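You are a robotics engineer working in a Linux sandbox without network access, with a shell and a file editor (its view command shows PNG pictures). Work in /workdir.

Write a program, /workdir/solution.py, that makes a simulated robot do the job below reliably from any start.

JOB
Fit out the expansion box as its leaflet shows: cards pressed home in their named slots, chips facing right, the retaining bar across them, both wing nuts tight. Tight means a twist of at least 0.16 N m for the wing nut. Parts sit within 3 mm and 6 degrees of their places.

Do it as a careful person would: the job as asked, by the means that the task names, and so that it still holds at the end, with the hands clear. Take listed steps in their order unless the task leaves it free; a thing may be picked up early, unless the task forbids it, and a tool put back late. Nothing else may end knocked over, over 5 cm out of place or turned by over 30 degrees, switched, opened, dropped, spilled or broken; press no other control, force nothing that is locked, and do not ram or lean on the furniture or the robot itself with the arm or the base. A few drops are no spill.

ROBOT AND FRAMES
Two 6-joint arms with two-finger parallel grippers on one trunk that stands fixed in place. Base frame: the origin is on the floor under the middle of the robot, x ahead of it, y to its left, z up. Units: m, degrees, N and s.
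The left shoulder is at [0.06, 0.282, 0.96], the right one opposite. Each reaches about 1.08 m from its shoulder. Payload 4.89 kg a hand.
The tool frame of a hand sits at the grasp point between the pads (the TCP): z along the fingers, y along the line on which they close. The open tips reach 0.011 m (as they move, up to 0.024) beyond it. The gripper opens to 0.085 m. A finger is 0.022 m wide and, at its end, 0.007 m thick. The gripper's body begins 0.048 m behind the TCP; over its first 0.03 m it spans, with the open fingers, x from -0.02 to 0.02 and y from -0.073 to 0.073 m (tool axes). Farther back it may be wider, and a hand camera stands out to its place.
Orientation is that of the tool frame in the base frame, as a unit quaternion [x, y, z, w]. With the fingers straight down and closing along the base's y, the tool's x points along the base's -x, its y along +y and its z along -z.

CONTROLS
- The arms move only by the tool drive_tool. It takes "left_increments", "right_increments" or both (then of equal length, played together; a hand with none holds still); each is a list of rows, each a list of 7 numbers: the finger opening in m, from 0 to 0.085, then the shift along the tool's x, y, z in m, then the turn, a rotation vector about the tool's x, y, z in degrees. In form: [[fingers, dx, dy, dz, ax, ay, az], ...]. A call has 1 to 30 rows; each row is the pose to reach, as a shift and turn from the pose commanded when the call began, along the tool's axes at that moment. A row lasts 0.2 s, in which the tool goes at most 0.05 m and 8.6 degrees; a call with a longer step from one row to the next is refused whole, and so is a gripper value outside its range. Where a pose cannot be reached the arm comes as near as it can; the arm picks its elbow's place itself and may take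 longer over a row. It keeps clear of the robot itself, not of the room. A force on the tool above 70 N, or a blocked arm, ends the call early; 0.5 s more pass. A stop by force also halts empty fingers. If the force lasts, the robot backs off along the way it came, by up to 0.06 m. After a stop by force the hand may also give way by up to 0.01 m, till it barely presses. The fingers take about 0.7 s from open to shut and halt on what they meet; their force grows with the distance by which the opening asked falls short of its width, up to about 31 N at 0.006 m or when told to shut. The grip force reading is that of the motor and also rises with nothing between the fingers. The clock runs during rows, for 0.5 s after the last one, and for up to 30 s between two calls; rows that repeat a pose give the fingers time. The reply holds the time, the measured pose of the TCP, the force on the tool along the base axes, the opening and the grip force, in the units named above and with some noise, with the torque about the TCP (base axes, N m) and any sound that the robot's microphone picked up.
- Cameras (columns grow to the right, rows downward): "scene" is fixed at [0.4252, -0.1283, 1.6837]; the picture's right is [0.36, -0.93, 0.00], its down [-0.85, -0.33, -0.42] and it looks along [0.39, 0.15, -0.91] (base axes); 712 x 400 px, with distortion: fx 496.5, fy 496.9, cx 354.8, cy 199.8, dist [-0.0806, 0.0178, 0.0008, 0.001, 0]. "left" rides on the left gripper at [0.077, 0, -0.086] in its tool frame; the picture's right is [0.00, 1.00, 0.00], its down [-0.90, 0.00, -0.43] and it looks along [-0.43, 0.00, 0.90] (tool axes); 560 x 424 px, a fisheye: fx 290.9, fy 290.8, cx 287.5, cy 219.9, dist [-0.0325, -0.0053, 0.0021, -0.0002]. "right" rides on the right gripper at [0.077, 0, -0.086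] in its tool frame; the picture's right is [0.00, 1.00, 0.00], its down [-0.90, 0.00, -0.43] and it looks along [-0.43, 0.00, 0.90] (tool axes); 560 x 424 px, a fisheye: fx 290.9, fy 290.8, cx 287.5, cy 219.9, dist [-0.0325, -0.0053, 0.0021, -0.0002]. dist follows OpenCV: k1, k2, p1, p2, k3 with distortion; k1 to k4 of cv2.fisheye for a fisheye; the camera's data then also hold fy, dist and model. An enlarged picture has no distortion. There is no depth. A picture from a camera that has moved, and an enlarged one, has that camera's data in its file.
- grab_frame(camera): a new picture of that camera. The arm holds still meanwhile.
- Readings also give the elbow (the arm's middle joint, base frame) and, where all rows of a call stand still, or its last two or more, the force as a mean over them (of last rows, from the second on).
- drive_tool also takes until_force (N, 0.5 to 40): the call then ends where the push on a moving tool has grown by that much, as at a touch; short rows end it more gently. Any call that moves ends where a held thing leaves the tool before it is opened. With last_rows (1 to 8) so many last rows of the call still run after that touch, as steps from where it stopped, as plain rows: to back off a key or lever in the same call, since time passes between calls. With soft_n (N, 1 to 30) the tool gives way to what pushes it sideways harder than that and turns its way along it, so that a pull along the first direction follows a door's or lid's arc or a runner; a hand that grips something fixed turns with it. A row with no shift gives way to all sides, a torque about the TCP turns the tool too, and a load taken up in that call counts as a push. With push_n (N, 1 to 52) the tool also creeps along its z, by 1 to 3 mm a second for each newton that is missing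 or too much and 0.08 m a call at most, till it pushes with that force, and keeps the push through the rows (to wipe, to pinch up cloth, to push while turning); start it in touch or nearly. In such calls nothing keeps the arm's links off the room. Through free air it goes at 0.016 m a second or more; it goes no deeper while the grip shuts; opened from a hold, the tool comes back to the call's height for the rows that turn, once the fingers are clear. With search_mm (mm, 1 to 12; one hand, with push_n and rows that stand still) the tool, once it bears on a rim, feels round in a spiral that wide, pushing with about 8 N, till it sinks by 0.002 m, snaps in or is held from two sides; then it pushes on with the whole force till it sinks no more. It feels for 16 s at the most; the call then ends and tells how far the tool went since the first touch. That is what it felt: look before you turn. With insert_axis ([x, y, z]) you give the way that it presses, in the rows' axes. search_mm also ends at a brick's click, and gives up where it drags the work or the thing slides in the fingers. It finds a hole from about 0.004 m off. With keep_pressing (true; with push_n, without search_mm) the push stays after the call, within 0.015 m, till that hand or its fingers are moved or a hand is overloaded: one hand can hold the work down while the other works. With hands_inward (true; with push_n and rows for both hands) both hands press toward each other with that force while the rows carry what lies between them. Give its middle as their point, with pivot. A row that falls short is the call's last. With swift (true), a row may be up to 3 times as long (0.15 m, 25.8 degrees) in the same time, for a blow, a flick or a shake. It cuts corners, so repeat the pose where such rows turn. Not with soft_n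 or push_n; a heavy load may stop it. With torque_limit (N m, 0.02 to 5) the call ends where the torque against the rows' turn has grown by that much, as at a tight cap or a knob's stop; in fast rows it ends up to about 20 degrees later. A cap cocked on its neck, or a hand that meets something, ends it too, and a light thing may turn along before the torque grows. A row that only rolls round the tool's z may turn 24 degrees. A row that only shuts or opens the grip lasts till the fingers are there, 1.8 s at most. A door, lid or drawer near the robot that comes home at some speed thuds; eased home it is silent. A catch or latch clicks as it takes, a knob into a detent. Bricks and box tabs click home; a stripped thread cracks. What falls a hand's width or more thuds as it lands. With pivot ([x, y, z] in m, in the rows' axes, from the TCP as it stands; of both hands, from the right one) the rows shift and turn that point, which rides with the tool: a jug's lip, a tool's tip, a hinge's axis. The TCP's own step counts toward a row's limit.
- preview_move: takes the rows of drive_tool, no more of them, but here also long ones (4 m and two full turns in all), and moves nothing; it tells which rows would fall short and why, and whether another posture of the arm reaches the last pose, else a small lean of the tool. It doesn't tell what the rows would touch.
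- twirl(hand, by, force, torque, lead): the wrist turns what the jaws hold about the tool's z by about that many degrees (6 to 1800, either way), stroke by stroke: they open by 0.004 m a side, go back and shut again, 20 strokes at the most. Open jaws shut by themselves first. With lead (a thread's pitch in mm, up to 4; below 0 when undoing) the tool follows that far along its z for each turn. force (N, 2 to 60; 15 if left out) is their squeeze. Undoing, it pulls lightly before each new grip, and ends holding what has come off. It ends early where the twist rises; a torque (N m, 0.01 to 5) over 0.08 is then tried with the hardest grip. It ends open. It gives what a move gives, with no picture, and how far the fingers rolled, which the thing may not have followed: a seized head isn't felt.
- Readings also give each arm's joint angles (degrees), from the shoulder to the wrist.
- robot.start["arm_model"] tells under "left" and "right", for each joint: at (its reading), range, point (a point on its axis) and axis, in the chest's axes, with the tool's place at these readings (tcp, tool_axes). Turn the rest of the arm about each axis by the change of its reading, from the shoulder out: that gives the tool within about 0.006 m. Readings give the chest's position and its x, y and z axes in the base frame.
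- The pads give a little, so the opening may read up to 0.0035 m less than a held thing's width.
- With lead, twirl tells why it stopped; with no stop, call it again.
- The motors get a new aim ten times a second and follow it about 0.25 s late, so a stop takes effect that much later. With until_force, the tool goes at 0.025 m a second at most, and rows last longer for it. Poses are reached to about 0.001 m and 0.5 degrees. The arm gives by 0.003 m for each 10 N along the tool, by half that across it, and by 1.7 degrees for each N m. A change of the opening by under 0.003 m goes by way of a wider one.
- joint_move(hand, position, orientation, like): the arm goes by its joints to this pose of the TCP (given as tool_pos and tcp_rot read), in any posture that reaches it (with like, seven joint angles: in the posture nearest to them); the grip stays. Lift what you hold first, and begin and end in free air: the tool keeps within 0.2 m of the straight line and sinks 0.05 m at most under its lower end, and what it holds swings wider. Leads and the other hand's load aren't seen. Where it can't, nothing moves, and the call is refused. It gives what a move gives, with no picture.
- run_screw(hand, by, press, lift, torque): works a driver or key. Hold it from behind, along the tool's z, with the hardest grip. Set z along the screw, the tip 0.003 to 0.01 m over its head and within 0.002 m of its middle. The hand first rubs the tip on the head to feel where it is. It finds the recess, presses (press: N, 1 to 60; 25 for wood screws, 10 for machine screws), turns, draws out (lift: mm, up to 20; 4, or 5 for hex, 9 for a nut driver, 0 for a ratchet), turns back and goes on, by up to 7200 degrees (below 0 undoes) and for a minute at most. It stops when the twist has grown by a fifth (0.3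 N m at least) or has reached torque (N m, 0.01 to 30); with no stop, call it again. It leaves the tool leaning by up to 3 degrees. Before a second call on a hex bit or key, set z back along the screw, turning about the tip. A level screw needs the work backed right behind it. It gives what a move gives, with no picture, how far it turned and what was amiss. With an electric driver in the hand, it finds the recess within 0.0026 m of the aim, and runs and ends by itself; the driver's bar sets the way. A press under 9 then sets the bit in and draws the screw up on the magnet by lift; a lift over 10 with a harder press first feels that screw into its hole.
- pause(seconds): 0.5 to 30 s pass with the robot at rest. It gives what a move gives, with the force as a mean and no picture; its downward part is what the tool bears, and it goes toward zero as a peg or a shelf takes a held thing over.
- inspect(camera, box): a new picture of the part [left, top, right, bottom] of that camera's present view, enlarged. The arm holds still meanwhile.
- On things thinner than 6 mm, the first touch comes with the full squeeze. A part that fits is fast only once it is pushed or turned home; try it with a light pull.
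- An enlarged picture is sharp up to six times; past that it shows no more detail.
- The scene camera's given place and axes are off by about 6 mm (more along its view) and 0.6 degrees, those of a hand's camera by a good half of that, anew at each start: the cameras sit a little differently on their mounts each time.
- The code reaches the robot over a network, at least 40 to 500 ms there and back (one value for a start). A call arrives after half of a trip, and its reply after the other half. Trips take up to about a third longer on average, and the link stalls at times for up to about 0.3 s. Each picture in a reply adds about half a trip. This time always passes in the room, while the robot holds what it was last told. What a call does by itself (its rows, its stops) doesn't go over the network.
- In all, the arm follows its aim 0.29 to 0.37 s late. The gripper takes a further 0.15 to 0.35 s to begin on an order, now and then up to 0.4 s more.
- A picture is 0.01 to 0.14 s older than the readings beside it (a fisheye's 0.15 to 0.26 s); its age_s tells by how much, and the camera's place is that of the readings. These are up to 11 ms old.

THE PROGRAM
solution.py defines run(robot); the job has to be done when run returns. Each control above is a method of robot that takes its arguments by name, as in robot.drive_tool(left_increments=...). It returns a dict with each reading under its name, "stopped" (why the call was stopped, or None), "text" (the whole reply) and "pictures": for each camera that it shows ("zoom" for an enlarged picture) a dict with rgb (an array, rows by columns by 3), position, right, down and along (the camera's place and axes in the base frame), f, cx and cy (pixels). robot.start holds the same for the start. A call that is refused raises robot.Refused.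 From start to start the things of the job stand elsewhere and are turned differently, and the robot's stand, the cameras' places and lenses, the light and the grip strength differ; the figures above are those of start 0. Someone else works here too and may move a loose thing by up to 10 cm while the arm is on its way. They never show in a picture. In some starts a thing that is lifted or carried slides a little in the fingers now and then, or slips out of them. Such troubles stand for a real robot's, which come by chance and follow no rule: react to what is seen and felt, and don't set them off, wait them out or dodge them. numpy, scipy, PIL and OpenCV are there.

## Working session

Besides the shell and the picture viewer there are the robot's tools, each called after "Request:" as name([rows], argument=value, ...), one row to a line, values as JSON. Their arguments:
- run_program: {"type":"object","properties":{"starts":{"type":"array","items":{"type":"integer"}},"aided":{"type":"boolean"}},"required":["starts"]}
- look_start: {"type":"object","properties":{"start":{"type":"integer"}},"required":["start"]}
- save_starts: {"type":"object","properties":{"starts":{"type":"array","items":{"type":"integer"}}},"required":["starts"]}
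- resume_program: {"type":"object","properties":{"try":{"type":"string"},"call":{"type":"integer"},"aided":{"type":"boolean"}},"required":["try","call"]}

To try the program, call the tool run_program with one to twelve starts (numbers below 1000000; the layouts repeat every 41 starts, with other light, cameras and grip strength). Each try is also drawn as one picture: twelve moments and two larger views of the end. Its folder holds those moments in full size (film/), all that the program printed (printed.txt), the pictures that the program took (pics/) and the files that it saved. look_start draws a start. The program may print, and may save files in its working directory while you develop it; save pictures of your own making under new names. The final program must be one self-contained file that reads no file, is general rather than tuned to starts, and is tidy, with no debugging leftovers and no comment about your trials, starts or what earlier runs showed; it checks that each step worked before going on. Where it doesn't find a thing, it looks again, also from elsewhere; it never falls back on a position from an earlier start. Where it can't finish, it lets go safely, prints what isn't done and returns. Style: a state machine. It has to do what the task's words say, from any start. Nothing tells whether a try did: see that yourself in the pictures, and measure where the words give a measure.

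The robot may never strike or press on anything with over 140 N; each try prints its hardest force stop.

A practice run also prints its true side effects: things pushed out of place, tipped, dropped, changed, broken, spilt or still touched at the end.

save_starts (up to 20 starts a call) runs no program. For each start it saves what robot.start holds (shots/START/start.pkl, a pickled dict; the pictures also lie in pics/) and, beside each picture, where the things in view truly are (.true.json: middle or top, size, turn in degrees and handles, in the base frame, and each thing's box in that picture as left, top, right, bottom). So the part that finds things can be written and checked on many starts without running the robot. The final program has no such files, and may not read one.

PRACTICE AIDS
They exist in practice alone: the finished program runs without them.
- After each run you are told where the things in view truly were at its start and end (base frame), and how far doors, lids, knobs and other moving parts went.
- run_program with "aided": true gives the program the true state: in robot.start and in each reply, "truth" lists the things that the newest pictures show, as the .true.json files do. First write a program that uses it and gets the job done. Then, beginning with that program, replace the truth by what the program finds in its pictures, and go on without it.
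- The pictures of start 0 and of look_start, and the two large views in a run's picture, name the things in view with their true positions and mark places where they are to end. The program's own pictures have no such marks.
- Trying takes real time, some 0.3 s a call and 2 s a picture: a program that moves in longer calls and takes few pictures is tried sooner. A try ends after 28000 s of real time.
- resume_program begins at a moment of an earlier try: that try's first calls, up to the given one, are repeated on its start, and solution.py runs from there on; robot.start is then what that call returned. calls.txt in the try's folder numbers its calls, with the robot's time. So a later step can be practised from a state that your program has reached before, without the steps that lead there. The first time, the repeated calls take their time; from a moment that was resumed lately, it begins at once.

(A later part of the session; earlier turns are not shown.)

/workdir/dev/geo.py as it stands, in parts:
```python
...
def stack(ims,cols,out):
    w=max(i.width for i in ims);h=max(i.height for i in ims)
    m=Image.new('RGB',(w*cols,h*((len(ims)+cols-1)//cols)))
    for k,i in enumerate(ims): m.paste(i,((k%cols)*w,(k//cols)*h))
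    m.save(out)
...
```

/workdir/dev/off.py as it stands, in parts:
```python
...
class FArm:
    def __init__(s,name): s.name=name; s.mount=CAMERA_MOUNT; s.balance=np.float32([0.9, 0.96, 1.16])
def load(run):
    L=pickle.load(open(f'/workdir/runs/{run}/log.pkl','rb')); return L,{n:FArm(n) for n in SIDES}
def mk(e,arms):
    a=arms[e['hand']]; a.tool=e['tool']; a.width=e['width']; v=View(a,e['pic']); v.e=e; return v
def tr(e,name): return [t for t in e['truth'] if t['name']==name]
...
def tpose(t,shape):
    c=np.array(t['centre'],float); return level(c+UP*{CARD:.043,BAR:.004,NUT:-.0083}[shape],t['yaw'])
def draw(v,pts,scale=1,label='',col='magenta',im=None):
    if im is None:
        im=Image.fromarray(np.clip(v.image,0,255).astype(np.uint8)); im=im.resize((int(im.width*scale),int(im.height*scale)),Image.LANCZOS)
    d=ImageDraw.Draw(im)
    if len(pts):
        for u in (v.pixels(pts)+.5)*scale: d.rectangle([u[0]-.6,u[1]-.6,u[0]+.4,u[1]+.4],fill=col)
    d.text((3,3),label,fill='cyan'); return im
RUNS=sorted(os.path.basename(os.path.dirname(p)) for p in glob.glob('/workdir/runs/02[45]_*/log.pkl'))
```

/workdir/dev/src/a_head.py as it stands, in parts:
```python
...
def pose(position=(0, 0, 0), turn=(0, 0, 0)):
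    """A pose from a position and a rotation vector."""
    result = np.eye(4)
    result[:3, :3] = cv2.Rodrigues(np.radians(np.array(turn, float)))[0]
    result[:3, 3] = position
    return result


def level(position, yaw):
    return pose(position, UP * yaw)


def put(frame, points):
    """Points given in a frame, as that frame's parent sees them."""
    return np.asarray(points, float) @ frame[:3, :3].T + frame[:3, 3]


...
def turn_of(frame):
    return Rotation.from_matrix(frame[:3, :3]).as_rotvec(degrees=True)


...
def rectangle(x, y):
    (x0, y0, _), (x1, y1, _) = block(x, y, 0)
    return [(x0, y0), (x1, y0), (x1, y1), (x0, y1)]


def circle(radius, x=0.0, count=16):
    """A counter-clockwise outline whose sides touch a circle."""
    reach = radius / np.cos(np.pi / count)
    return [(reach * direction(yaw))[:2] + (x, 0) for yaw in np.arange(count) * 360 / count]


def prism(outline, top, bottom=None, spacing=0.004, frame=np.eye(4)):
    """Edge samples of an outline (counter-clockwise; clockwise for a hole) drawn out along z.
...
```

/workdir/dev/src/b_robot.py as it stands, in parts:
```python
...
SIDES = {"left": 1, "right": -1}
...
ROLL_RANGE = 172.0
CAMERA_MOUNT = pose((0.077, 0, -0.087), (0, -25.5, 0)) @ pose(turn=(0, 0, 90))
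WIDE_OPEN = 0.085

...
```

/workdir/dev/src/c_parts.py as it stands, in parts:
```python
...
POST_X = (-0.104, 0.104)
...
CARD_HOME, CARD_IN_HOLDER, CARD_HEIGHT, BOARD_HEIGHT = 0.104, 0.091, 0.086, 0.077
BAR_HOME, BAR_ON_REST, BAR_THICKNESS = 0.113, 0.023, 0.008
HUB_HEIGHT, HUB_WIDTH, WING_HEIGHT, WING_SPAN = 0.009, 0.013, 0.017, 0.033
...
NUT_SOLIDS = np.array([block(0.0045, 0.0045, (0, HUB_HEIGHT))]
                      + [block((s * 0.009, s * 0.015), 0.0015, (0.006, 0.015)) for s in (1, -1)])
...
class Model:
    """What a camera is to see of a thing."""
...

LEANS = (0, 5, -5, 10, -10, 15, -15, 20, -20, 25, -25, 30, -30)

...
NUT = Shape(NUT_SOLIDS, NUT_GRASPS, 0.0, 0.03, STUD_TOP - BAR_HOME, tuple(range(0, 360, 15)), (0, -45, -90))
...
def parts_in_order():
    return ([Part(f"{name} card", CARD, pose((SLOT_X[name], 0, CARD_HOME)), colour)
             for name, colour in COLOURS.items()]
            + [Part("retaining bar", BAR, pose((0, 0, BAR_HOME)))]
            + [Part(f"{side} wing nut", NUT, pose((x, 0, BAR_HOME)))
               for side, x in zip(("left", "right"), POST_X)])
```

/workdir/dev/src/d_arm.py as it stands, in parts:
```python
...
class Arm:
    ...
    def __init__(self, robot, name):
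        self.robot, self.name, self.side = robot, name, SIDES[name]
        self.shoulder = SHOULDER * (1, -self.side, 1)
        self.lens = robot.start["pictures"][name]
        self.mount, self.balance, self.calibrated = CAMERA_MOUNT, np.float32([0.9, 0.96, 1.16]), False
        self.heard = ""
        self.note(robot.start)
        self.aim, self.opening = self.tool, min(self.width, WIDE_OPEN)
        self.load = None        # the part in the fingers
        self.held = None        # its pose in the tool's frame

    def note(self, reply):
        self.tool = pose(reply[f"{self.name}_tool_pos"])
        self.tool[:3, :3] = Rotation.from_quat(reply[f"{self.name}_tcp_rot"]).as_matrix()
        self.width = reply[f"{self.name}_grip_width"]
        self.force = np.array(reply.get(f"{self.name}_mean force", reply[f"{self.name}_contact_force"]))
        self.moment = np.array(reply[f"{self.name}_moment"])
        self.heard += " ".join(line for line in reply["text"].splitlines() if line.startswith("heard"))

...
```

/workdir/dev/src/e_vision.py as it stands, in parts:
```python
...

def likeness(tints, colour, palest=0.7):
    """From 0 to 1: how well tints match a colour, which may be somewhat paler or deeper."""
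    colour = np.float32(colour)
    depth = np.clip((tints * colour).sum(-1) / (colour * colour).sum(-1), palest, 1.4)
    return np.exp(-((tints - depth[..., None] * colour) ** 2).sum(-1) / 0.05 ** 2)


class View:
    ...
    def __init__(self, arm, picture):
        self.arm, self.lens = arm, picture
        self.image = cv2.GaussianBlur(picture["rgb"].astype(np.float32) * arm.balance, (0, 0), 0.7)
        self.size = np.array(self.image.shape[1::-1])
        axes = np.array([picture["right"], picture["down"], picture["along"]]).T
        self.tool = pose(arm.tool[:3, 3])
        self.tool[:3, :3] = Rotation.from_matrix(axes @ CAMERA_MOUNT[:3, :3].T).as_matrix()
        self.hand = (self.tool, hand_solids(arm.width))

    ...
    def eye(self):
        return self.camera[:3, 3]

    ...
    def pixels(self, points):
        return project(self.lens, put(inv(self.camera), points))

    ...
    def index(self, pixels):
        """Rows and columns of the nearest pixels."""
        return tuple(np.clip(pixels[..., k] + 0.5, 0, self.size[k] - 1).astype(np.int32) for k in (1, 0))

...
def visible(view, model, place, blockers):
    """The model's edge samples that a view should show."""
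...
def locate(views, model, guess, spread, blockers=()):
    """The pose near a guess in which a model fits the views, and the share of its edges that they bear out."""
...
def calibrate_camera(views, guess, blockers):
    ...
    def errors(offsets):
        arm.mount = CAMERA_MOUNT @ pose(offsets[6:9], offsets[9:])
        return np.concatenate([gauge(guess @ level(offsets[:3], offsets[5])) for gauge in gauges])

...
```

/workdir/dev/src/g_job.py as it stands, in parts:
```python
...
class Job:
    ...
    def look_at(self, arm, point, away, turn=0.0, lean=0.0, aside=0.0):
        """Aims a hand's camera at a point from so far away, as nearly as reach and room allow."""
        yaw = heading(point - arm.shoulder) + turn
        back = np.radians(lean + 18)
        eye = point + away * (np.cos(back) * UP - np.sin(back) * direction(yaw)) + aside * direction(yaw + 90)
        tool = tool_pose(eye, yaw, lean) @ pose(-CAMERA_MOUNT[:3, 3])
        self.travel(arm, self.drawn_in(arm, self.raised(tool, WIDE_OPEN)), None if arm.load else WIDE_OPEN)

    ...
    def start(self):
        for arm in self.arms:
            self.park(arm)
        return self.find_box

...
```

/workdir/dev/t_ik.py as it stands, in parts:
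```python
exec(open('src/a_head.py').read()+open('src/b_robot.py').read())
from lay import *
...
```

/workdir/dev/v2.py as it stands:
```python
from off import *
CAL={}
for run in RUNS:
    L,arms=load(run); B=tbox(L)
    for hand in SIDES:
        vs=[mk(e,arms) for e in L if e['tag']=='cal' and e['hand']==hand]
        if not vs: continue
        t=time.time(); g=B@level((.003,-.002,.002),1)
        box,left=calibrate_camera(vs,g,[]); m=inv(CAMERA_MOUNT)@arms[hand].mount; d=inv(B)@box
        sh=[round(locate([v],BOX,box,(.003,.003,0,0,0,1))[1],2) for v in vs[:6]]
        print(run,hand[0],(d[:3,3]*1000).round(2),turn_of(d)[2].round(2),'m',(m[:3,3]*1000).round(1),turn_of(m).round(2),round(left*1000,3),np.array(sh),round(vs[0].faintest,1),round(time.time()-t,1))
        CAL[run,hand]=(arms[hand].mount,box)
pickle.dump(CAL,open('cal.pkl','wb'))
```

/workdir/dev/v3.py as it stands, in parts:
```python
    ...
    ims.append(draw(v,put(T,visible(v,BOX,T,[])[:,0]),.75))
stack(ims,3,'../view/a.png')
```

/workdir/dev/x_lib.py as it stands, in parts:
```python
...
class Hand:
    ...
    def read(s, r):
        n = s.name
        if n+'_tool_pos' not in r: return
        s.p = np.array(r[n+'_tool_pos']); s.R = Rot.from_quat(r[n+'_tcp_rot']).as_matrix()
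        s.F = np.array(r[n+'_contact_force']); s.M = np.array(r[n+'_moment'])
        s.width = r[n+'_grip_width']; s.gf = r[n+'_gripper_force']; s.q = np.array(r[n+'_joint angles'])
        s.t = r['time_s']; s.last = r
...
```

View /workdir/view/a.png

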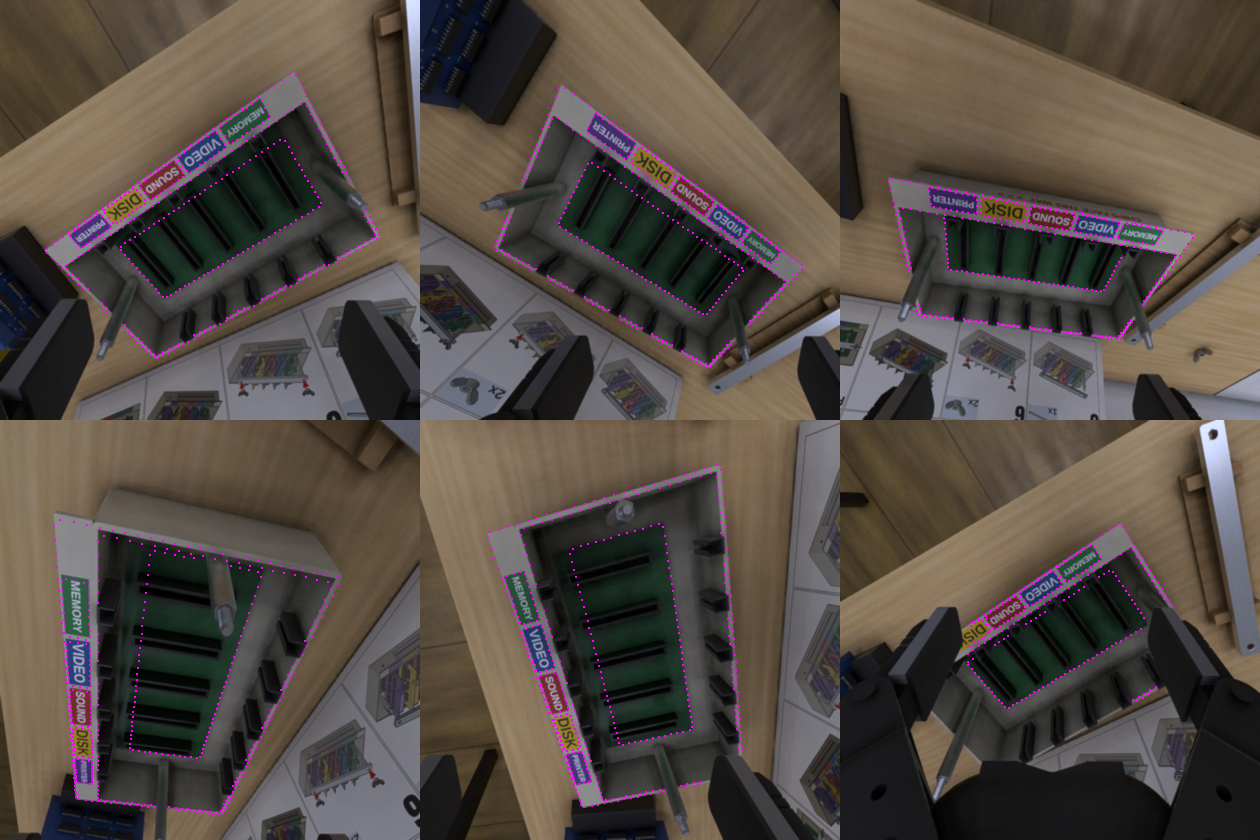

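```bash
cd /workdir/dev; python3 v2.py
```

```text
024_start1 l [ 0.   -0.16 -0.18] 0.61 m [ 0.7 -0.3  7.8] [-0.15  0.   -0.27] 0.121 [0.93 0.93 0.98 0.89 0.92 0.9 ] 2.8 4.1
024_start1 r [ 0.04 -0.08 -0.66] 0.56 m [ 3.3  0.3 -1.5] [-0.17  0.3  -0.05] 0.108 [0.92 0.92 0.88 0.92 0.9  0.92] 2.8 3.2
024_start7 l [ 0.05  0.23 -0.67] -0.15 m [ 4.3 -2.9 -7.3] [ 0.14 -0.12 -0.13] 0.151 [0.86 0.82 0.77 0.91 0.91 0.89] 3.2 3.6
024_start7 r [ 0.12  0.28 -0.17] -0.21 m [1.4 2.2 5.7] [-0.24 -0.52 -0.18] 0.149 [0.87 0.91 0.9  0.81 0.81 0.91] 3.0 3.7
024_start8 l [ 0.45 -0.08 -0.34] -0.08 m [1.3 2.4 3.6] [ 0.01 -0.14 -0.09] 0.202 [0.88 0.9  0.85 0.88 0.84 0.86] 3.9 2.8
024_start8 r [ 0.53 -0.1  -0.05] 0.07 m [ 1.4  3.3 -1.1] [0.06 0.2  0.14] 0.125 [0.9  0.91 0.91 0.88 0.91 0.9 ] 3.3 3.1
025_start1 l [-0.05 -0.23  0.07] 0.69 m [ 0.4 -0.   7.7] [-0.12  0.08 -0.31] 0.109 [0.93 0.93 0.99 0.89 0.92 0.9 ] 2.8 2.7
025_start1 r [ 0.04 -0.16 -0.64] 0.57 m [ 3.2  0.1 -1.5] [-0.18  0.31 -0.06] 0.08 [0.92 0.92 0.88 0.92 0.9  0.92] 2.8 2.8
025_start10 l [ 0.   -0.28 -0.46] -0.37 m [ 0.7  1.4 -3.1] [ 0.17 -0.01 -0.15] 0.102 [0.92 0.85 0.8  0.9  0.9  0.8 ] 3.1 3.4
025_start10 r [-0.08 -0.17 -0.09] -0.48 m [-0.8 -2.1 -0.3] [ 0.21 -0.08 -0.14] 0.124 [0.9  0.92 0.85 0.8  0.91 0.78] 3.0 2.8
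025_start11 l [ 0.54  0.05 -0.01] 0.48 m [-0.7 -3.   1.2] [ 0.12 -0.16 -0.25] 0.082 [0.92 0.9  0.9  0.87 0.89 0.89] 3.4 3.4
025_start11 r [ 0.36  0.02 -0.34] 0.46 m [ 2.8 -1.7 -5.5] [0.24 0.14 0.09] 0.102 [0.88 0.9  0.89 0.88 0.9  0.79] 3.4 2.7
025_start12 l [-0.19 -0.17 -0.12] -0.07 m [-0.  -1.1  5. ] [-0.15  0.3  -0.25] 0.154 [0.87 0.88 0.9  0.87 0.9  0.86] 2.8 3.0
025_start12 r [ 0.09 -0.34 -0.57] -0.23 m [-0.  -2.2  3.1] [-0.09 -0.22  0.2 ] 0.122 [0.9  0.91 0.88 0.99 0.9  0.92] 3.2 2.8
025_start8 l [ 0.54 -0.12 -0.28] -0.04 m [1.  2.1 3.6] [-0.04 -0.06 -0.12] 0.195 [0.89 0.9  0.85 0.87 0.84 0.87] 3.9 3.8
025_start8 r [ 0.48 -0.13 -0.1 ] -0.34 m [ 2.8  3.4 -0.9] [ 0.11 -0.11  0.41] 0.123 [0.9  0.91 0.91 0.89 0.91 0.9 ] 3.3 3.8
025_start9 l [ 0.21  0.01 -0.42] 0.69 m [-1.4 -4.3  1.9] [ 0.53 -0.36 -0.38] 0.08 [0.91 0.92 0.99 0.91 0.91 0.91] 3.3 2.9
025_start9 r [ 0.24  0.05 -0.53] 0.83 m [ 0.5  0.2 -2.3] [ 0.12  0.18 -0.09] 0.082 [0.9  0.92 0.91 0.99 0.92 0.9 ] 3.6 3.6
```

```bash
cd /workdir/dev; cat > v4.py <<'E'
from off import *
for run in RUNS[2:3]+RUNS[-2:]:
    L,arms=load(run)
    print(run,[k for k in L[0]['pic']])
    for e in L[:30]:
        v=mk(e,arms); C=pose(e['pic']['position']); C[:3,:3]=np.array([e['pic'][k] for k in('right','down','along')]).T
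        m=inv(v.tool)@C
        print(e['tag'],e['hand'][0],(m[:3,3]*1000).round(2),turn_of(inv(v.tool)@e['tool']).round(2),e['pic'].get('age_s'),e['pic']['position'])
E
python3 v4.py | head -70
```

```text
024_start8 ['position', 'right', 'down', 'along', 'f', 'cx', 'cy', 'fy', 'dist', 'model', 'age_s', 'rgb']
search l [ 75.79  -0.67 -86.68] [0.01 0.01 0.05] 0.216 [0.5503 0.1213 1.2407]
tall l [ 75.67  -0.56 -85.71] [-0.02 -0.01  0.01] 0.212 [0.4727 0.0854 1.2287]
tall l [ 75.67  -0.43 -86.38] [-0.04 -0.01  0.01] 0.209 [0.5085 0.1456 1.2286]
tall l [ 76.04  -0.79 -86.23] [-0.03 -0.02  0.02] 0.206 [0.545  0.2059 1.2308]
cal l [ 75.87  -0.33 -86.68] [-0.11  0.11  0.07] 0.207 [ 0.6917 -0.012   1.0476]
cal l [ 77.3   -1.32 -86.52] [ 0.03 -0.1  -0.01] 0.207 [ 0.6942 -0.1013  1.0394]
cal l [ 76.41  -1.14 -86.65] [-0.   -0.04  0.12] 0.209 [ 0.576  -0.09    0.9989]
cal l [ 75.66   0.07 -86.01] [0.03 0.05 0.02] 0.218 [0.7212 0.1257 0.9999]
cal l [ 75.73   0.43 -86.74] [ 0.02 -0.03  0.05] 0.187 [0.7744 0.0208 1.0407]
cal l [ 75.85  -0.99 -86.78] [-0.08  0.05 -0.02] 0.207 [ 0.6863 -0.0073  1.0001]
area l [ 76.21  -1.25 -86.63] [-0.06 -0.03  0.02] 0.198 [0.6562 0.2726 1.1179]
area r [ 76.94  -1.3  -86.93] [-0.03  0.02  0.09] 0.225 [ 0.6126 -0.3675  1.1176]
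cal r [ 77.43  -1.65 -86.85] [-0.08 -0.06  0.07] 0.216 [ 0.6827 -0.0926  1.0514]
cal r [ 78.6   -0.27 -86.76] [-0.04 -0.11  0.04] 0.227 [ 0.7663 -0.133   1.0385]
cal r [ 77.85  -0.81 -86.88] [ 0.03 -0.2   0.13] 0.219 [ 0.7019 -0.2322  0.998 ]
cal r [ 76.19  -0.75 -86.48] [0.   0.06 0.04] 0.218 [ 0.5805 -0.0015  0.9995]
cal r [ 76.44  -0.58 -86.95] [-0.02  0.03  0.1 ] 0.22 [ 0.6992 -0.0049  1.0399]
cal r [ 77.69  -1.17 -86.86] [-0.1   0.02  0.04] 0.23 [ 0.7297 -0.069   1.0004]
face r [ 77.08  -0.96 -87.12] [-0.1   0.06  0.05] 0.206 [ 0.6616 -0.4235  1.0238]
face r [ 77.18  -1.31 -86.92] [-0.04 -0.08  0.06] 0.221 [ 0.6493 -0.3277  1.0203]
part r [ 77.09  -1.09 -87.09] [-0.05 -0.06  0.06] 0.229 [ 0.6397 -0.3806  0.9631]
held r [ 76.97  -1.05 -86.86] [-0.06  0.07  0.04] 0.214 [ 0.6398 -0.3764  1.0182]
box r [ 77.34  -1.2  -86.65] [-0.05 -0.05 -0.05] 0.21 [ 0.665  -0.0047  1.0558]
held r [ 77.32  -1.11 -86.65] [-0.05 -0.05 -0.05] 0.229 [ 0.665  -0.0046  1.0558]
held r [ 77.23  -1.17 -86.81] [-0.05 -0.03  0.09] 0.218 [ 0.6644 -0.0024  0.9848]
part r [ 77.17  -1.17 -87.19] [ 0.01 -0.01  0.04] 0.23 [ 0.664  -0.0026  0.979 ]
face r [ 77.3   -0.66 -86.93] [-0.06  0.01  0.09] 0.209 [ 0.64   -0.227   1.0191]
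face r [ 77.24  -0.91 -86.83] [-0.1  -0.06  0.02] 0.215 [ 0.6507 -0.3266  1.0188]
part r [ 76.95  -1.1  -87.01] [-0.12 -0.01  0.09] 0.212 [ 0.6293 -0.2683  0.9631]
held r [ 77.26  -1.22 -87.2 ] [-0.04 -0.02  0.07] 0.215 [ 0.6282 -0.2693  1.0177]
025_start8 ['position', 'right', 'down', 'along', 'f', 'cx', 'cy', 'fy', 'dist', 'model', 'age_s', 'rgb']
search l [ 75.97  -0.86 -86.58] [0.   0.07 0.08] 0.216 [0.5498 0.1215 1.2405]
tall l [ 75.61  -0.91 -86.21] [0.01 0.07 0.02] 0.202 [0.4728 0.086  1.2291]
tall l [ 75.85  -0.61 -85.96] [0.01 0.05 0.01] 0.209 [0.5087 0.1456 1.2286]
tall l [ 75.71  -0.82 -86.14] [-0.    0.07  0.03] 0.216 [0.5447 0.206  1.2307]
cal l [ 75.81  -0.77 -86.64] [-0.05 -0.04  0.04] 0.203 [ 0.692  -0.0126  1.0479]
cal l [ 76.96  -0.94 -86.45] [ 0.   -0.08  0.11] 0.204 [ 0.6945 -0.101   1.0398]
cal l [ 76.52  -1.21 -86.5 ] [-0.06 -0.03  0.12] 0.206 [ 0.5767 -0.09    0.9991]
cal l [ 75.43   0.15 -86.16] [ 0.03 -0.    0.03] 0.215 [0.7212 0.1253 1.0002]
cal l [ 75.74   1.03 -86.54] [-0.02  0.09  0.07] 0.207 [0.7754 0.0203 1.0406]
cal l [ 76.05  -0.94 -86.75] [-0.02  0.1  -0.01] 0.211 [ 0.6862 -0.0069  1.0003]
area l [ 75.92  -0.9  -86.61] [-0.05 -0.01  0.03] 0.211 [0.6562 0.272  1.1177]
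area r [ 77.06  -1.34 -86.63] [-0.03  0.02 -0.02] 0.205 [ 0.6119 -0.3673  1.1178]
cal r [ 77.85  -1.15 -86.62] [ 0.   -0.02  0.04] 0.216 [ 0.6823 -0.0926  1.0516]
cal r [ 78.5   -0.39 -86.77] [-0.08 -0.05  0.04] 0.203 [ 0.7664 -0.1332  1.0383]
cal r [ 77.54  -0.79 -87.16] [ 0.01 -0.05  0.08] 0.228 [ 0.7013 -0.2322  0.9986]
cal r [ 76.44  -0.85 -86.47] [-0.09  0.05  0.07] 0.224 [ 0.5803 -0.0009  0.9991]
cal r [ 76.02  -0.48 -87.04] [-0.04  0.1   0.02] 0.212 [ 0.699  -0.0049  1.0401]
cal r [ 77.87  -1.01 -86.52] [-0.08  0.04  0.  ] 0.2 [ 0.7299 -0.0693  1.0006]
face r [ 76.6   -1.05 -86.77] [-0.1   0.02 -0.02] 0.218 [ 0.6615 -0.4239  1.0234]
face r [ 77.07  -1.25 -86.97] [-0.03  0.03  0.06] 0.2 [ 0.6487 -0.3274  1.0207]
part r [ 77.08  -1.37 -87.1 ] [-0.05  0.04  0.04] 0.204 [ 0.6395 -0.3806  0.9577]
held r [ 77.12  -1.2  -87.07] [-0.03  0.02  0.01] 0.222 [ 0.6393 -0.3785  1.0091]
box r [ 77.08  -1.15 -87.25] [-0.01 -0.01  0.07] 0.204 [ 0.6666 -0.0031  1.0464]
held r [ 77.07  -1.16 -87.36] [-0.01 -0.    0.07] 0.201 [ 0.6666 -0.0031  1.0465]
held r [ 77.26  -1.08 -86.97] [0.01 0.   0.07] 0.211 [ 0.6626 -0.0036  0.9772]
held r [ 77.13  -1.06 -86.77] [-0.   -0.08  0.03] 0.214 [ 0.6661 -0.0029  0.9788]
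held r [ 77.16  -1.3  -86.99] [-0.01 -0.11  0.05] 0.207 [ 0.6644 -0.003   0.9778]
part r [ 77.21  -1.13 -87.03] [-0.03 -0.    0.03] 0.23 [ 0.6631 -0.0023  0.9733]
face r [ 77.3  -0.9 -87. ] [-0.07  0.06  0.08] 0.199 [ 0.6403 -0.224   1.0225]
face r [ 76.86  -1.32 -86.99] [-0.1  -0.01  0.04] 0.228 [ 0.6504 -0.3245  1.0206]
025_start9 ['position', 'right', 'down', 'along', 'f', 'cx', 'cy', 'fy', 'dist', 'model', 'age_s', 'rgb']
search l [ 76.     1.01 -86.59] [0.05 0.01 0.06] 0.2 [0.5486 0.1238 1.2417]
tall l [ 75.76   0.79 -86.09] [-0.09  0.   -0.04] 0.18 [0.491  0.0531 1.229 ]
tall l [ 75.74   1.08 -85.99] [ 0.02 -0.02 -0.06] 0.18 [0.5333 0.1131 1.2281]
tall l [ 76.14   0.85 -85.98] [ 0.02 -0.03 -0.07] 0.178 [0.5685 0.1729 1.2275]
cal l [ 76.47   1.01 -86.45] [ 0.07 -0.08 -0.  ] 0.2 [ 0.6897 -0.0405  1.0486]
cal l [ 75.75  -0.32 -86.8 ] [ 0.04 -0.    0.01] 0.19 [ 0.6897 -0.129   1.0396]
cal l [ 75.55   0.07 -85.62] [ 0.06 -0.01  0.04] 0.2 [ 0.5922 -0.1297  0.998 ]
```

```bash
cd /workdir/dev; python3 - <<'E'
p='src/e_vision.py'; s=open(p).read()
s=s.replace('''        axes = np.array([picture["right"], picture["down"], picture["along"]]).T
        self.tool = pose(arm.tool[:3, 3])
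        self.tool[:3, :3] = Rotation.from_matrix(axes @ CAMERA_MOUNT[:3, :3].T).as_matrix()
''','''        self.tool = camera_pose(picture) @ inv(arm.given_mount)
''')
s=s.replace('''def likeness(''','''def camera_pose(picture):
    result = pose(picture["position"])
    result[:3, :3] = Rotation.from_matrix([picture[axis] for axis in ("right", "down", "along")]).as_matrix().T
    return result


def likeness(''')
s=s.replace("arm.mount = CAMERA_MOUNT @","arm.mount = arm.given_mount @")
open(p,'w').write(s)
p='src/d_arm.py'; s=open(p).read()
s=s.replace('''        self.lens = robot.start["pictures"][name]
        self.mount, self.balance, self.calibrated = CAMERA_MOUNT, np.float32([0.9, 0.96, 1.16]), False
        self.heard = ""
        self.note(robot.start)
''','''        self.heard = ""
        self.note(robot.start)
        self.lens = robot.start["pictures"][name]
        self.mount = self.given_mount = inv(self.tool) @ camera_pose(self.lens)
        self.balance, self.calibrated = np.float32([0.9, 0.96, 1.16]), False
''')
open(p,'w').write(s)
p='src/b_robot.py'; s=open(p).read()
s=s.replace('''CAMERA_MOUNT = pose((0.077, 0, -0.087), (0, -25.5, 0)) @ pose(turn=(0, 0, 90))
''','')
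open(p,'w').write(s)
p='src/g_job.py'; s=open(p).read()
s=s.replace("pose(-CAMERA_MOUNT[:3, 3])","pose(-arm.mount[:3, 3])")
open(p,'w').write(s)
p='off.py'; s=open(p).read()
s=s.replace('''    def __init__(s,name): s.name=name; s.mount=CAMERA_MOUNT; s.balance=np.float32([0.9, 0.96, 1.16])''','''    def __init__(s,name,L):
        s.name=name; s.balance=np.float32([0.9, 0.96, 1.16])
        M=[inv(e['tool'])@camera_pose(e['pic']) for e in L if e['hand']==name] or [np.eye(4)]
        m=pose(np.median([x[:3,3] for x in M],0)); m[:3,:3]=Rotation.from_matrix([x[:3,:3] for x in M]).mean().as_matrix(); s.mount=s.given_mount=m''')
s=s.replace("{n:FArm(n) for n in SIDES}","{n:FArm(n,L) for n in SIDES}")
s+='''
def loadc(run):
    L,arms=load(run); CAL=pickle.load(open('/workdir/dev/cal.pkl','rb')); B=None
    for h in SIDES:
        if (run,h) in CAL: arms[h].mount,B=CAL[run,h][:2]; arms[h].box=B
        if (run,h) in CAL and len(CAL[run,h])>2: arms[h].balance=CAL[run,h][2]
    return L,arms,B
'''
open(p,'w').write(s)
p='v2.py'; s=open(p).read()
s=s.replace("inv(CAMERA_MOUNT)","inv(arms[hand].given_mount)")
open(p,'w').write(s)
E
python3 v2.py; cat show.py show2.py; python3 show.py 025_start9 5 .45 face part held
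```

```text
024_start1 l [-0.28  0.89  0.46] 0.48 m [0.9 0.1 6.8] [-0.14 -0.07 -0.18] 0.11 [0.93 0.93 1.   0.88 0.92 0.91] 2.8 3.6
024_start1 r [-0.35  0.75  0.55] 0.42 m [ 3.4  0.4 -2.3] [-0.2   0.24  0.06] 0.087 [0.92 0.92 0.89 0.92 0.9  0.93] 2.8 3.1
024_start7 l [-0.21  1.25  0.38] -0.24 m [ 4.8 -2.5 -8.9] [ 0.07 -0.23 -0.07] 0.154 [0.82 0.84 0.76 0.9  0.91 0.9 ] 3.2 3.6
024_start7 r [-0.2   1.25  0.62] -0.25 m [1.5 2.  4.9] [-0.31 -0.54 -0.15] 0.147 [0.86 0.91 0.9  0.81 0.9  0.91] 3.0 3.0
024_start8 l [ 1.57 -0.   -0.02] 0.21 m [0.8 2.1 2.8] [-0.06  0.03 -0.34] 0.176 [0.89 0.9  0.83 0.87 0.83 0.87] 3.9 3.2
024_start8 r [1.69 0.1  1.06] -0.04 m [ 1.5  3.9 -2. ] [0.01 0.16 0.22] 0.109 [0.9  0.91 0.91 0.87 0.91 0.9 ] 3.3 3.3
025_start1 l [-0.3   0.79 -0.04] 0.53 m [ 0.5 -0.1  7.1] [-0.1  -0.02 -0.19] 0.093 [0.93 0.93 0.99 0.89 0.92 0.89] 2.8 3.8
025_start1 r [-0.28  0.7   0.7 ] 0.48 m [ 3.2  0.4 -2.5] [-0.23  0.25  0.01] 0.088 [0.92 0.92 0.88 0.91 0.9  0.92] 2.8 3.9
025_start10 l [-0.42  0.66 -0.08] -0.48 m [ 0.9  1.7 -4.2] [ 0.17 -0.05 -0.05] 0.116 [0.92 0.85 0.8  0.9  0.91 0.8 ] 3.1 3.3
025_start10 r [-0.58  0.41  0.55] -0.52 m [-0.9 -2.1 -1. ] [ 0.16 -0.05 -0.1 ] 0.136 [0.9  0.92 0.85 0.79 0.91 0.81] 3.0 3.8
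025_start11 l [-0.65  0.19  0.19] 0.82 m [-1.2 -3.1  0.6] [ 0.08 -0.   -0.56] 0.104 [0.91 0.9  0.9  0.87 0.89 0.89] 3.4 4.2
025_start11 r [-0.52  0.03  1.26] 0.39 m [ 3.  -1.3 -6.6] [0.24 0.08 0.13] 0.118 [0.88 0.91 0.89 0.88 0.9  0.79] 3.4 4.1
025_start12 l [-0.73 -1.08 -0.06] -0.23 m [ 0.3 -1.   4.3] [-0.15  0.19 -0.12] 0.137 [0.87 0.87 0.9  0.86 0.9  0.86] 2.8 4.0
025_start12 r [-0.6  -0.91  0.49] -0.2 m [-0.2 -1.5  1.9] [-0.01 -0.15  0.19] 0.12 [0.9  0.92 0.89 0.99 0.9  0.92] 3.2 2.9
025_start8 l [ 1.76 -0.    0.22] 0.13 m [0.8 2.6 2.6] [ 0.02 -0.01 -0.26] 0.183 [0.89 0.9  0.84 0.86 0.85 0.87] 3.9 3.4
025_start8 r [1.59 0.11 1.3 ] -0.06 m [ 1.9  4.9 -2.2] [0.18 0.1  0.22] 0.12 [0.9  0.91 0.91 0.89 0.91 0.9 ] 3.3 2.6
025_start9 l [0.02 1.19 0.27] 0.53 m [-1.  -3.9  0.9] [ 0.51 -0.45 -0.24] 0.074 [0.91 0.92 1.   0.9  0.91 0.91] 3.3 3.5
025_start9 r [0.04 1.07 0.86] 0.59 m [ 0.8  0.9 -3.4] [0.2  0.07 0.12] 0.088 [0.9  0.92 0.91 0.99 0.92 0.9 ] 3.6 4.4
import sys,pickle
from PIL import Image, ImageDraw
from geo import stack
run,cols,scale=sys.argv[1],int(sys.argv[2]),float(sys.argv[3]); sel=sys.argv[4:]
L=pickle.load(open(f'/workdir/runs/{run}/log.pkl','rb')); ims=[]
for i,e in enumerate(L):
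    if e['tag'] in sel or str(i) in sel:
        im=Image.fromarray(e['pic']['rgb']); im=im.resize((int(im.width*scale),int(im.height*scale)),Image.LANCZOS)
        ImageDraw.Draw(im).text((3,3),f"{i} {e['tag']}",fill='cyan'); ims.append(im)
stack(ims,cols,'/workdir/view/a.png')
import sys,pickle
from PIL import Image, ImageDraw
from geo import stack
cols,scale=int(sys.argv[1]),float(sys.argv[2]); ims=[]
for a in sys.argv[3:]:
    run,tag,part,*k=a.split(':')
    L=pickle.load(open(f'/workdir/runs/{run}/log.pkl','rb'))
    es=[(i,e) for i,e in enumerate(L) if (e['tag']==tag or str(i)==tag) and part in e['part']]
    if k: es=[es[int(j)] for j in k[0].split(',')]
    for i,e in es:
        im=Image.fromarray(e['pic']['rgb']); im=im.resize((int(im.width*scale),int(im.height*scale)),Image.LANCZOS)
        ImageDraw.Draw(im).text((3,3),f"{run} {i} {e['tag']}",fill='cyan'); ims.append(im)
stack(ims,cols,'/workdir/view/a.png')
```

```bash
cd /workdir/dev; python3 - <<'E'
p='src/e_vision.py'; s=open(p).read()
s=s.replace('''        self.tool = camera_pose(picture) @ inv(arm.given_mount)
''','''        axes = np.array([picture["right"], picture["down"], picture["along"]]).T
        self.tool = pose(arm.tool[:3, 3])
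        self.tool[:3, :3] = Rotation.from_matrix(axes @ CAMERA_MOUNT[:3, :3].T).as_matrix()
''')
a=s.index('def camera_pose'); b=s.index('def likeness'); s=s[:a]+s[b:]
s=s.replace("arm.mount = arm.given_mount @","arm.mount = CAMERA_MOUNT @")
open(p,'w').write(s)
p='src/d_arm.py'; s=open(p).read()
s=s.replace('''        self.heard = ""
        self.note(robot.start)
        self.lens = robot.start["pictures"][name]
        self.mount = self.given_mount = inv(self.tool) @ camera_pose(self.lens)
        self.balance, self.calibrated = np.float32([0.9, 0.96, 1.16]), False
''','''        self.lens = robot.start["pictures"][name]
        self.mount, self.balance, self.calibrated = CAMERA_MOUNT, np.float32([0.9, 0.96, 1.16]), False
        self.heard = ""
        self.note(robot.start)
''')
open(p,'w').write(s)
p='src/b_robot.py'; s=open(p).read()
s=s.replace('''WIDE_OPEN =''','''CAMERA_MOUNT = pose((0.077, 0, -0.087), (0, -25.5, 0)) @ pose(turn=(0, 0, 90))
WIDE_OPEN =''')
open(p,'w').write(s)
p='off.py'; s=open(p).read()
a=s.index("        M=[inv"); b=s.index("def load(run)"); s=s[:a]+"        s.mount=CAMERA_MOUNT\n"+s[b:]
open(p,'w').write(s)
p='v2.py'; s=open(p).read()
s=s.replace("inv(arms[hand].given_mount)","inv(CAMERA_MOUNT)")
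open(p,'w').write(s)
E
python3 v2.py >/dev/null; python3 show2.py 4 .6 025_start9:face:memory 025_start9:part:memory 025_start9:held:memory:0,1  025_start9:face:video 025_start12:part:disk 025_start12:held:disk:0,2
```

```text
(no output)
```

View /workdir/view/a.png

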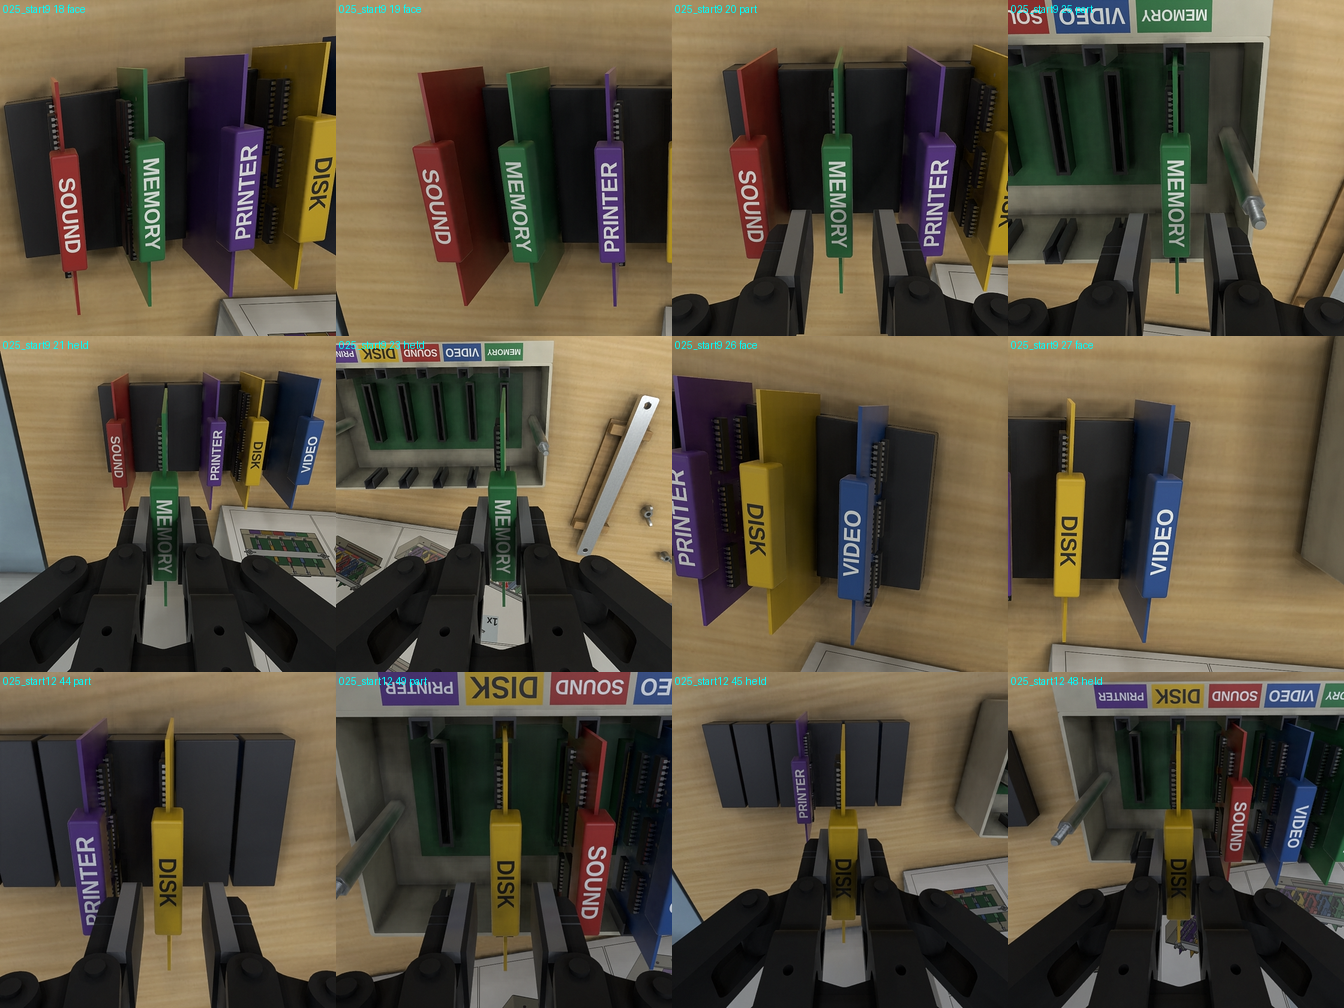

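```bash
cd /workdir/dev; python3 show2.py 4 .6 025_start9:near:bar 025_start9:part:bar 025_start9:held:bar:2 025_start9:near:left 025_start9:part:left 025_start9:held:left:0,2 025_start12:part:right 025_start12:held:right:0,2
```

```text
(no output)
```

View /workdir/view/a.png

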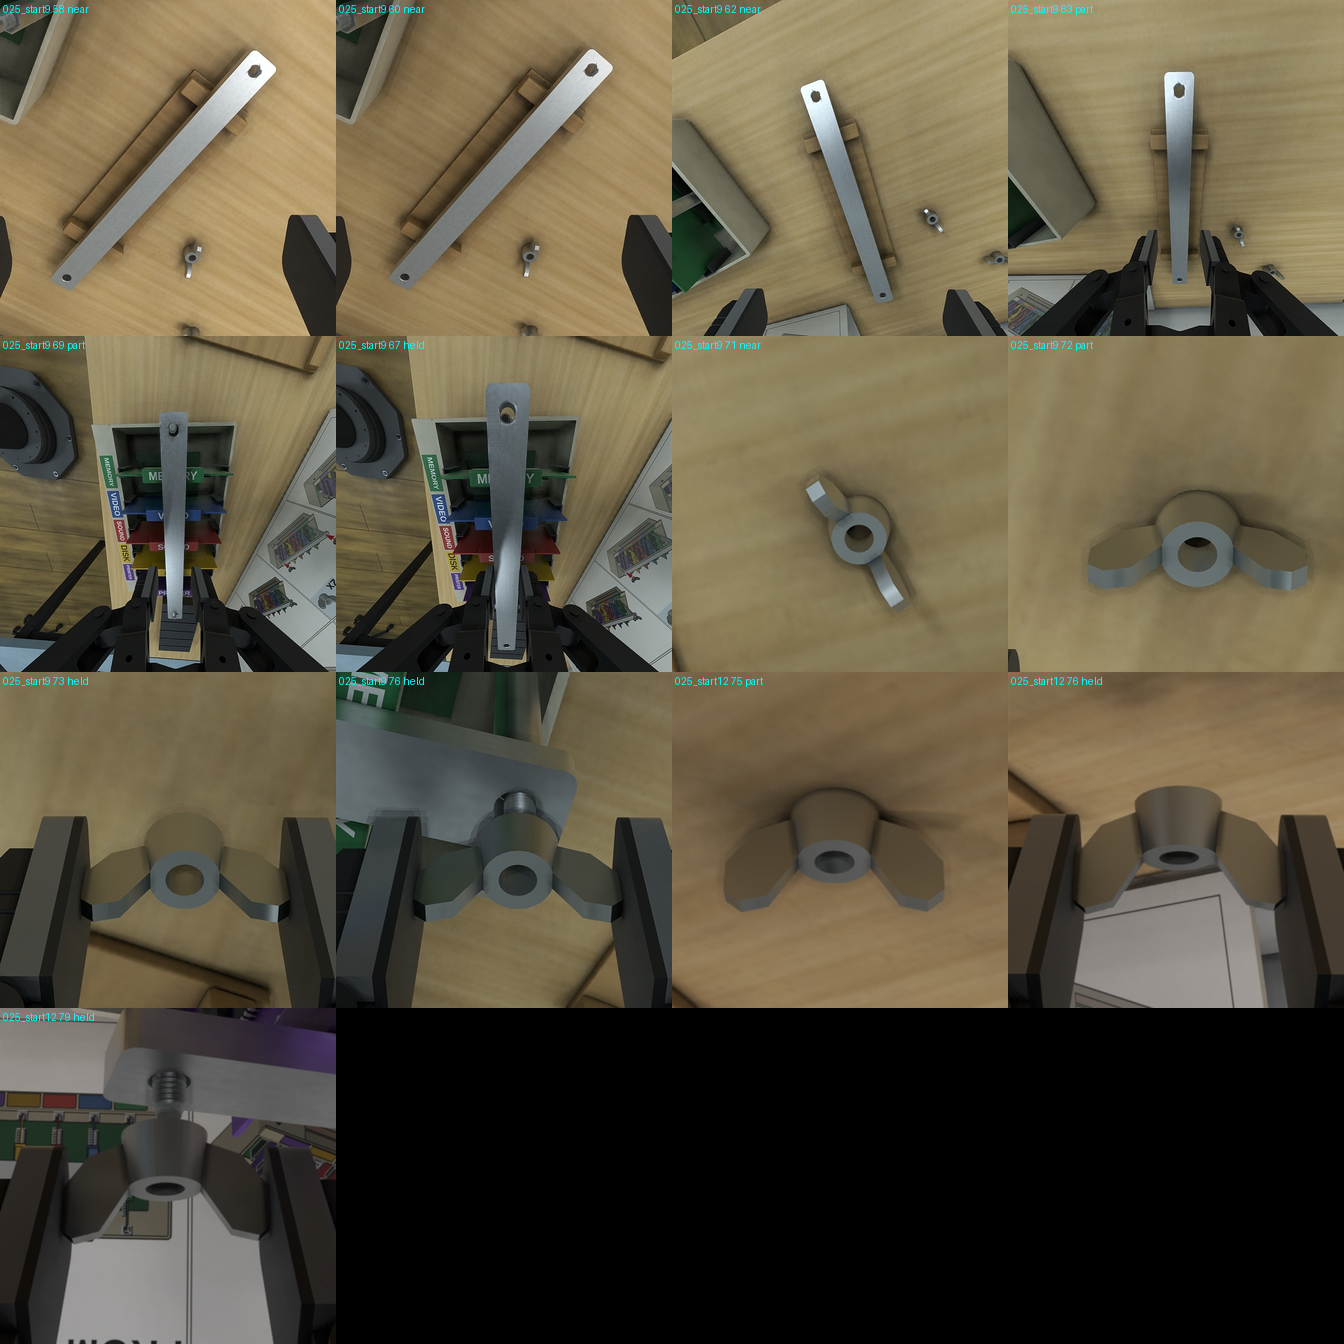

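```bash
cd /workdir/dev; python3 - <<'E'
p='src/c_parts.py'; s=open(p).read()
s=s.replace('''LEANS = (''','''ACROSS_X, ACROSS_Y = pose(turn=(0, 0, 90)) @ pose(turn=(90, 0, 0)), pose(turn=(90, 0, 0))
WING = [(0.0061, 0.003), (0.013, 0.006), (0.0165, 0.011), (0.0165, 0.0145), (0.015, 0.0165), (0.011, 0.017), (0.0055, 0.009)]
CARD_EDGES = np.concatenate([
    prism(rectangle(0.0058, 0.0268), -0.0005, -0.0155),
    prism(rectangle(0.055, (-BOARD_HEIGHT, -0.008)), 0.0008, -0.0008, frame=ACROSS_X)])
BAR_EDGES = np.concatenate([prism(rectangle(0.114, 0.01), 0, -BAR_THICKNESS)]
                           + [prism(circle(0.00375, x)[::-1], 0) for x in POST_X])
NUT_EDGES = np.concatenate(
    [prism(circle(0.0055), HUB_HEIGHT), prism(circle(0.0032), HUB_HEIGHT), prism(circle(0.0065), 0)]
    + [prism(WING, 0.0015, -0.0015, 0.0015, level((0, 0, 0), yaw) @ ACROSS_Y) for yaw in (0, 180)])

LEANS = (''',1)
open(p,'w').write(s)
E
cat > v5.py <<'E'
from off import *
M=Model(NUT_SOLIDS,NUT_EDGES,np.zeros((0,2,3)))
ims=[]
for run,idx in (('025_start9',(71,72,73)),('025_start12',(75,76,74))):
    L,arms,B=loadc(run)
    for i in idx:
        e=L[i]; v=mk(e,arms)
        ts=tr(e,'wing nut'); t=min(ts,key=lambda t:norm(v.pixels(np.array([t['centre']]))[0]-v.size/2))
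        g=tpose(t,NUT)
        T,s=locate([v],M,g,(.002,.002,.001 if e['held'] is not None else 0,0,0,3)); d=inv(g)@T
        print(i,e['tag'],d[:3,3]*1000,turn_of(d),s,v.faintest,t['centre'],t['size'])
        ims.append(draw(v,put(T,visible(v,M,T,[])[:,0]),.8))
stack(ims,3,'../view/a.png')
E
python3 v5.py
```

```text
71 near [-0.1472  0.1351  0.    ] [0.     0.     0.4067] 0.9669421487603306 1.3839979 [0.867, 0.186, 0.748] [0.033, 0.013, 0.017]
72 part [-0.1698 -0.3156  0.    ] [0.     0.     0.3139] 0.9098360655737705 1.2328231 [0.867, 0.186, 0.748] [0.033, 0.013, 0.017]
73 held [ 0.6398 -0.5891 -0.0866] [0.     0.     0.3447] 0.9 1.2805259 [0.868, 0.187, 0.778] [0.033, 0.013, 0.017]
75 part [-0.5122 -0.0209  0.    ] [0.    0.    0.327] 0.8114754098360656 1.4007367 [0.889, 0.182, 0.748] [0.033, 0.013, 0.017]
76 held [-0.1709  0.1612  0.1617] [0.     0.     0.6628] 0.8818897637795275 1.3964274 [0.889, 0.182, 0.778] [0.033, 0.013, 0.017]
74 near [-0.1947  0.2554  0.    ] [0.     0.     0.4148] 0.8925619834710744 1.383959 [0.889, 0.182, 0.748] [0.033, 0.013, 0.017]
```

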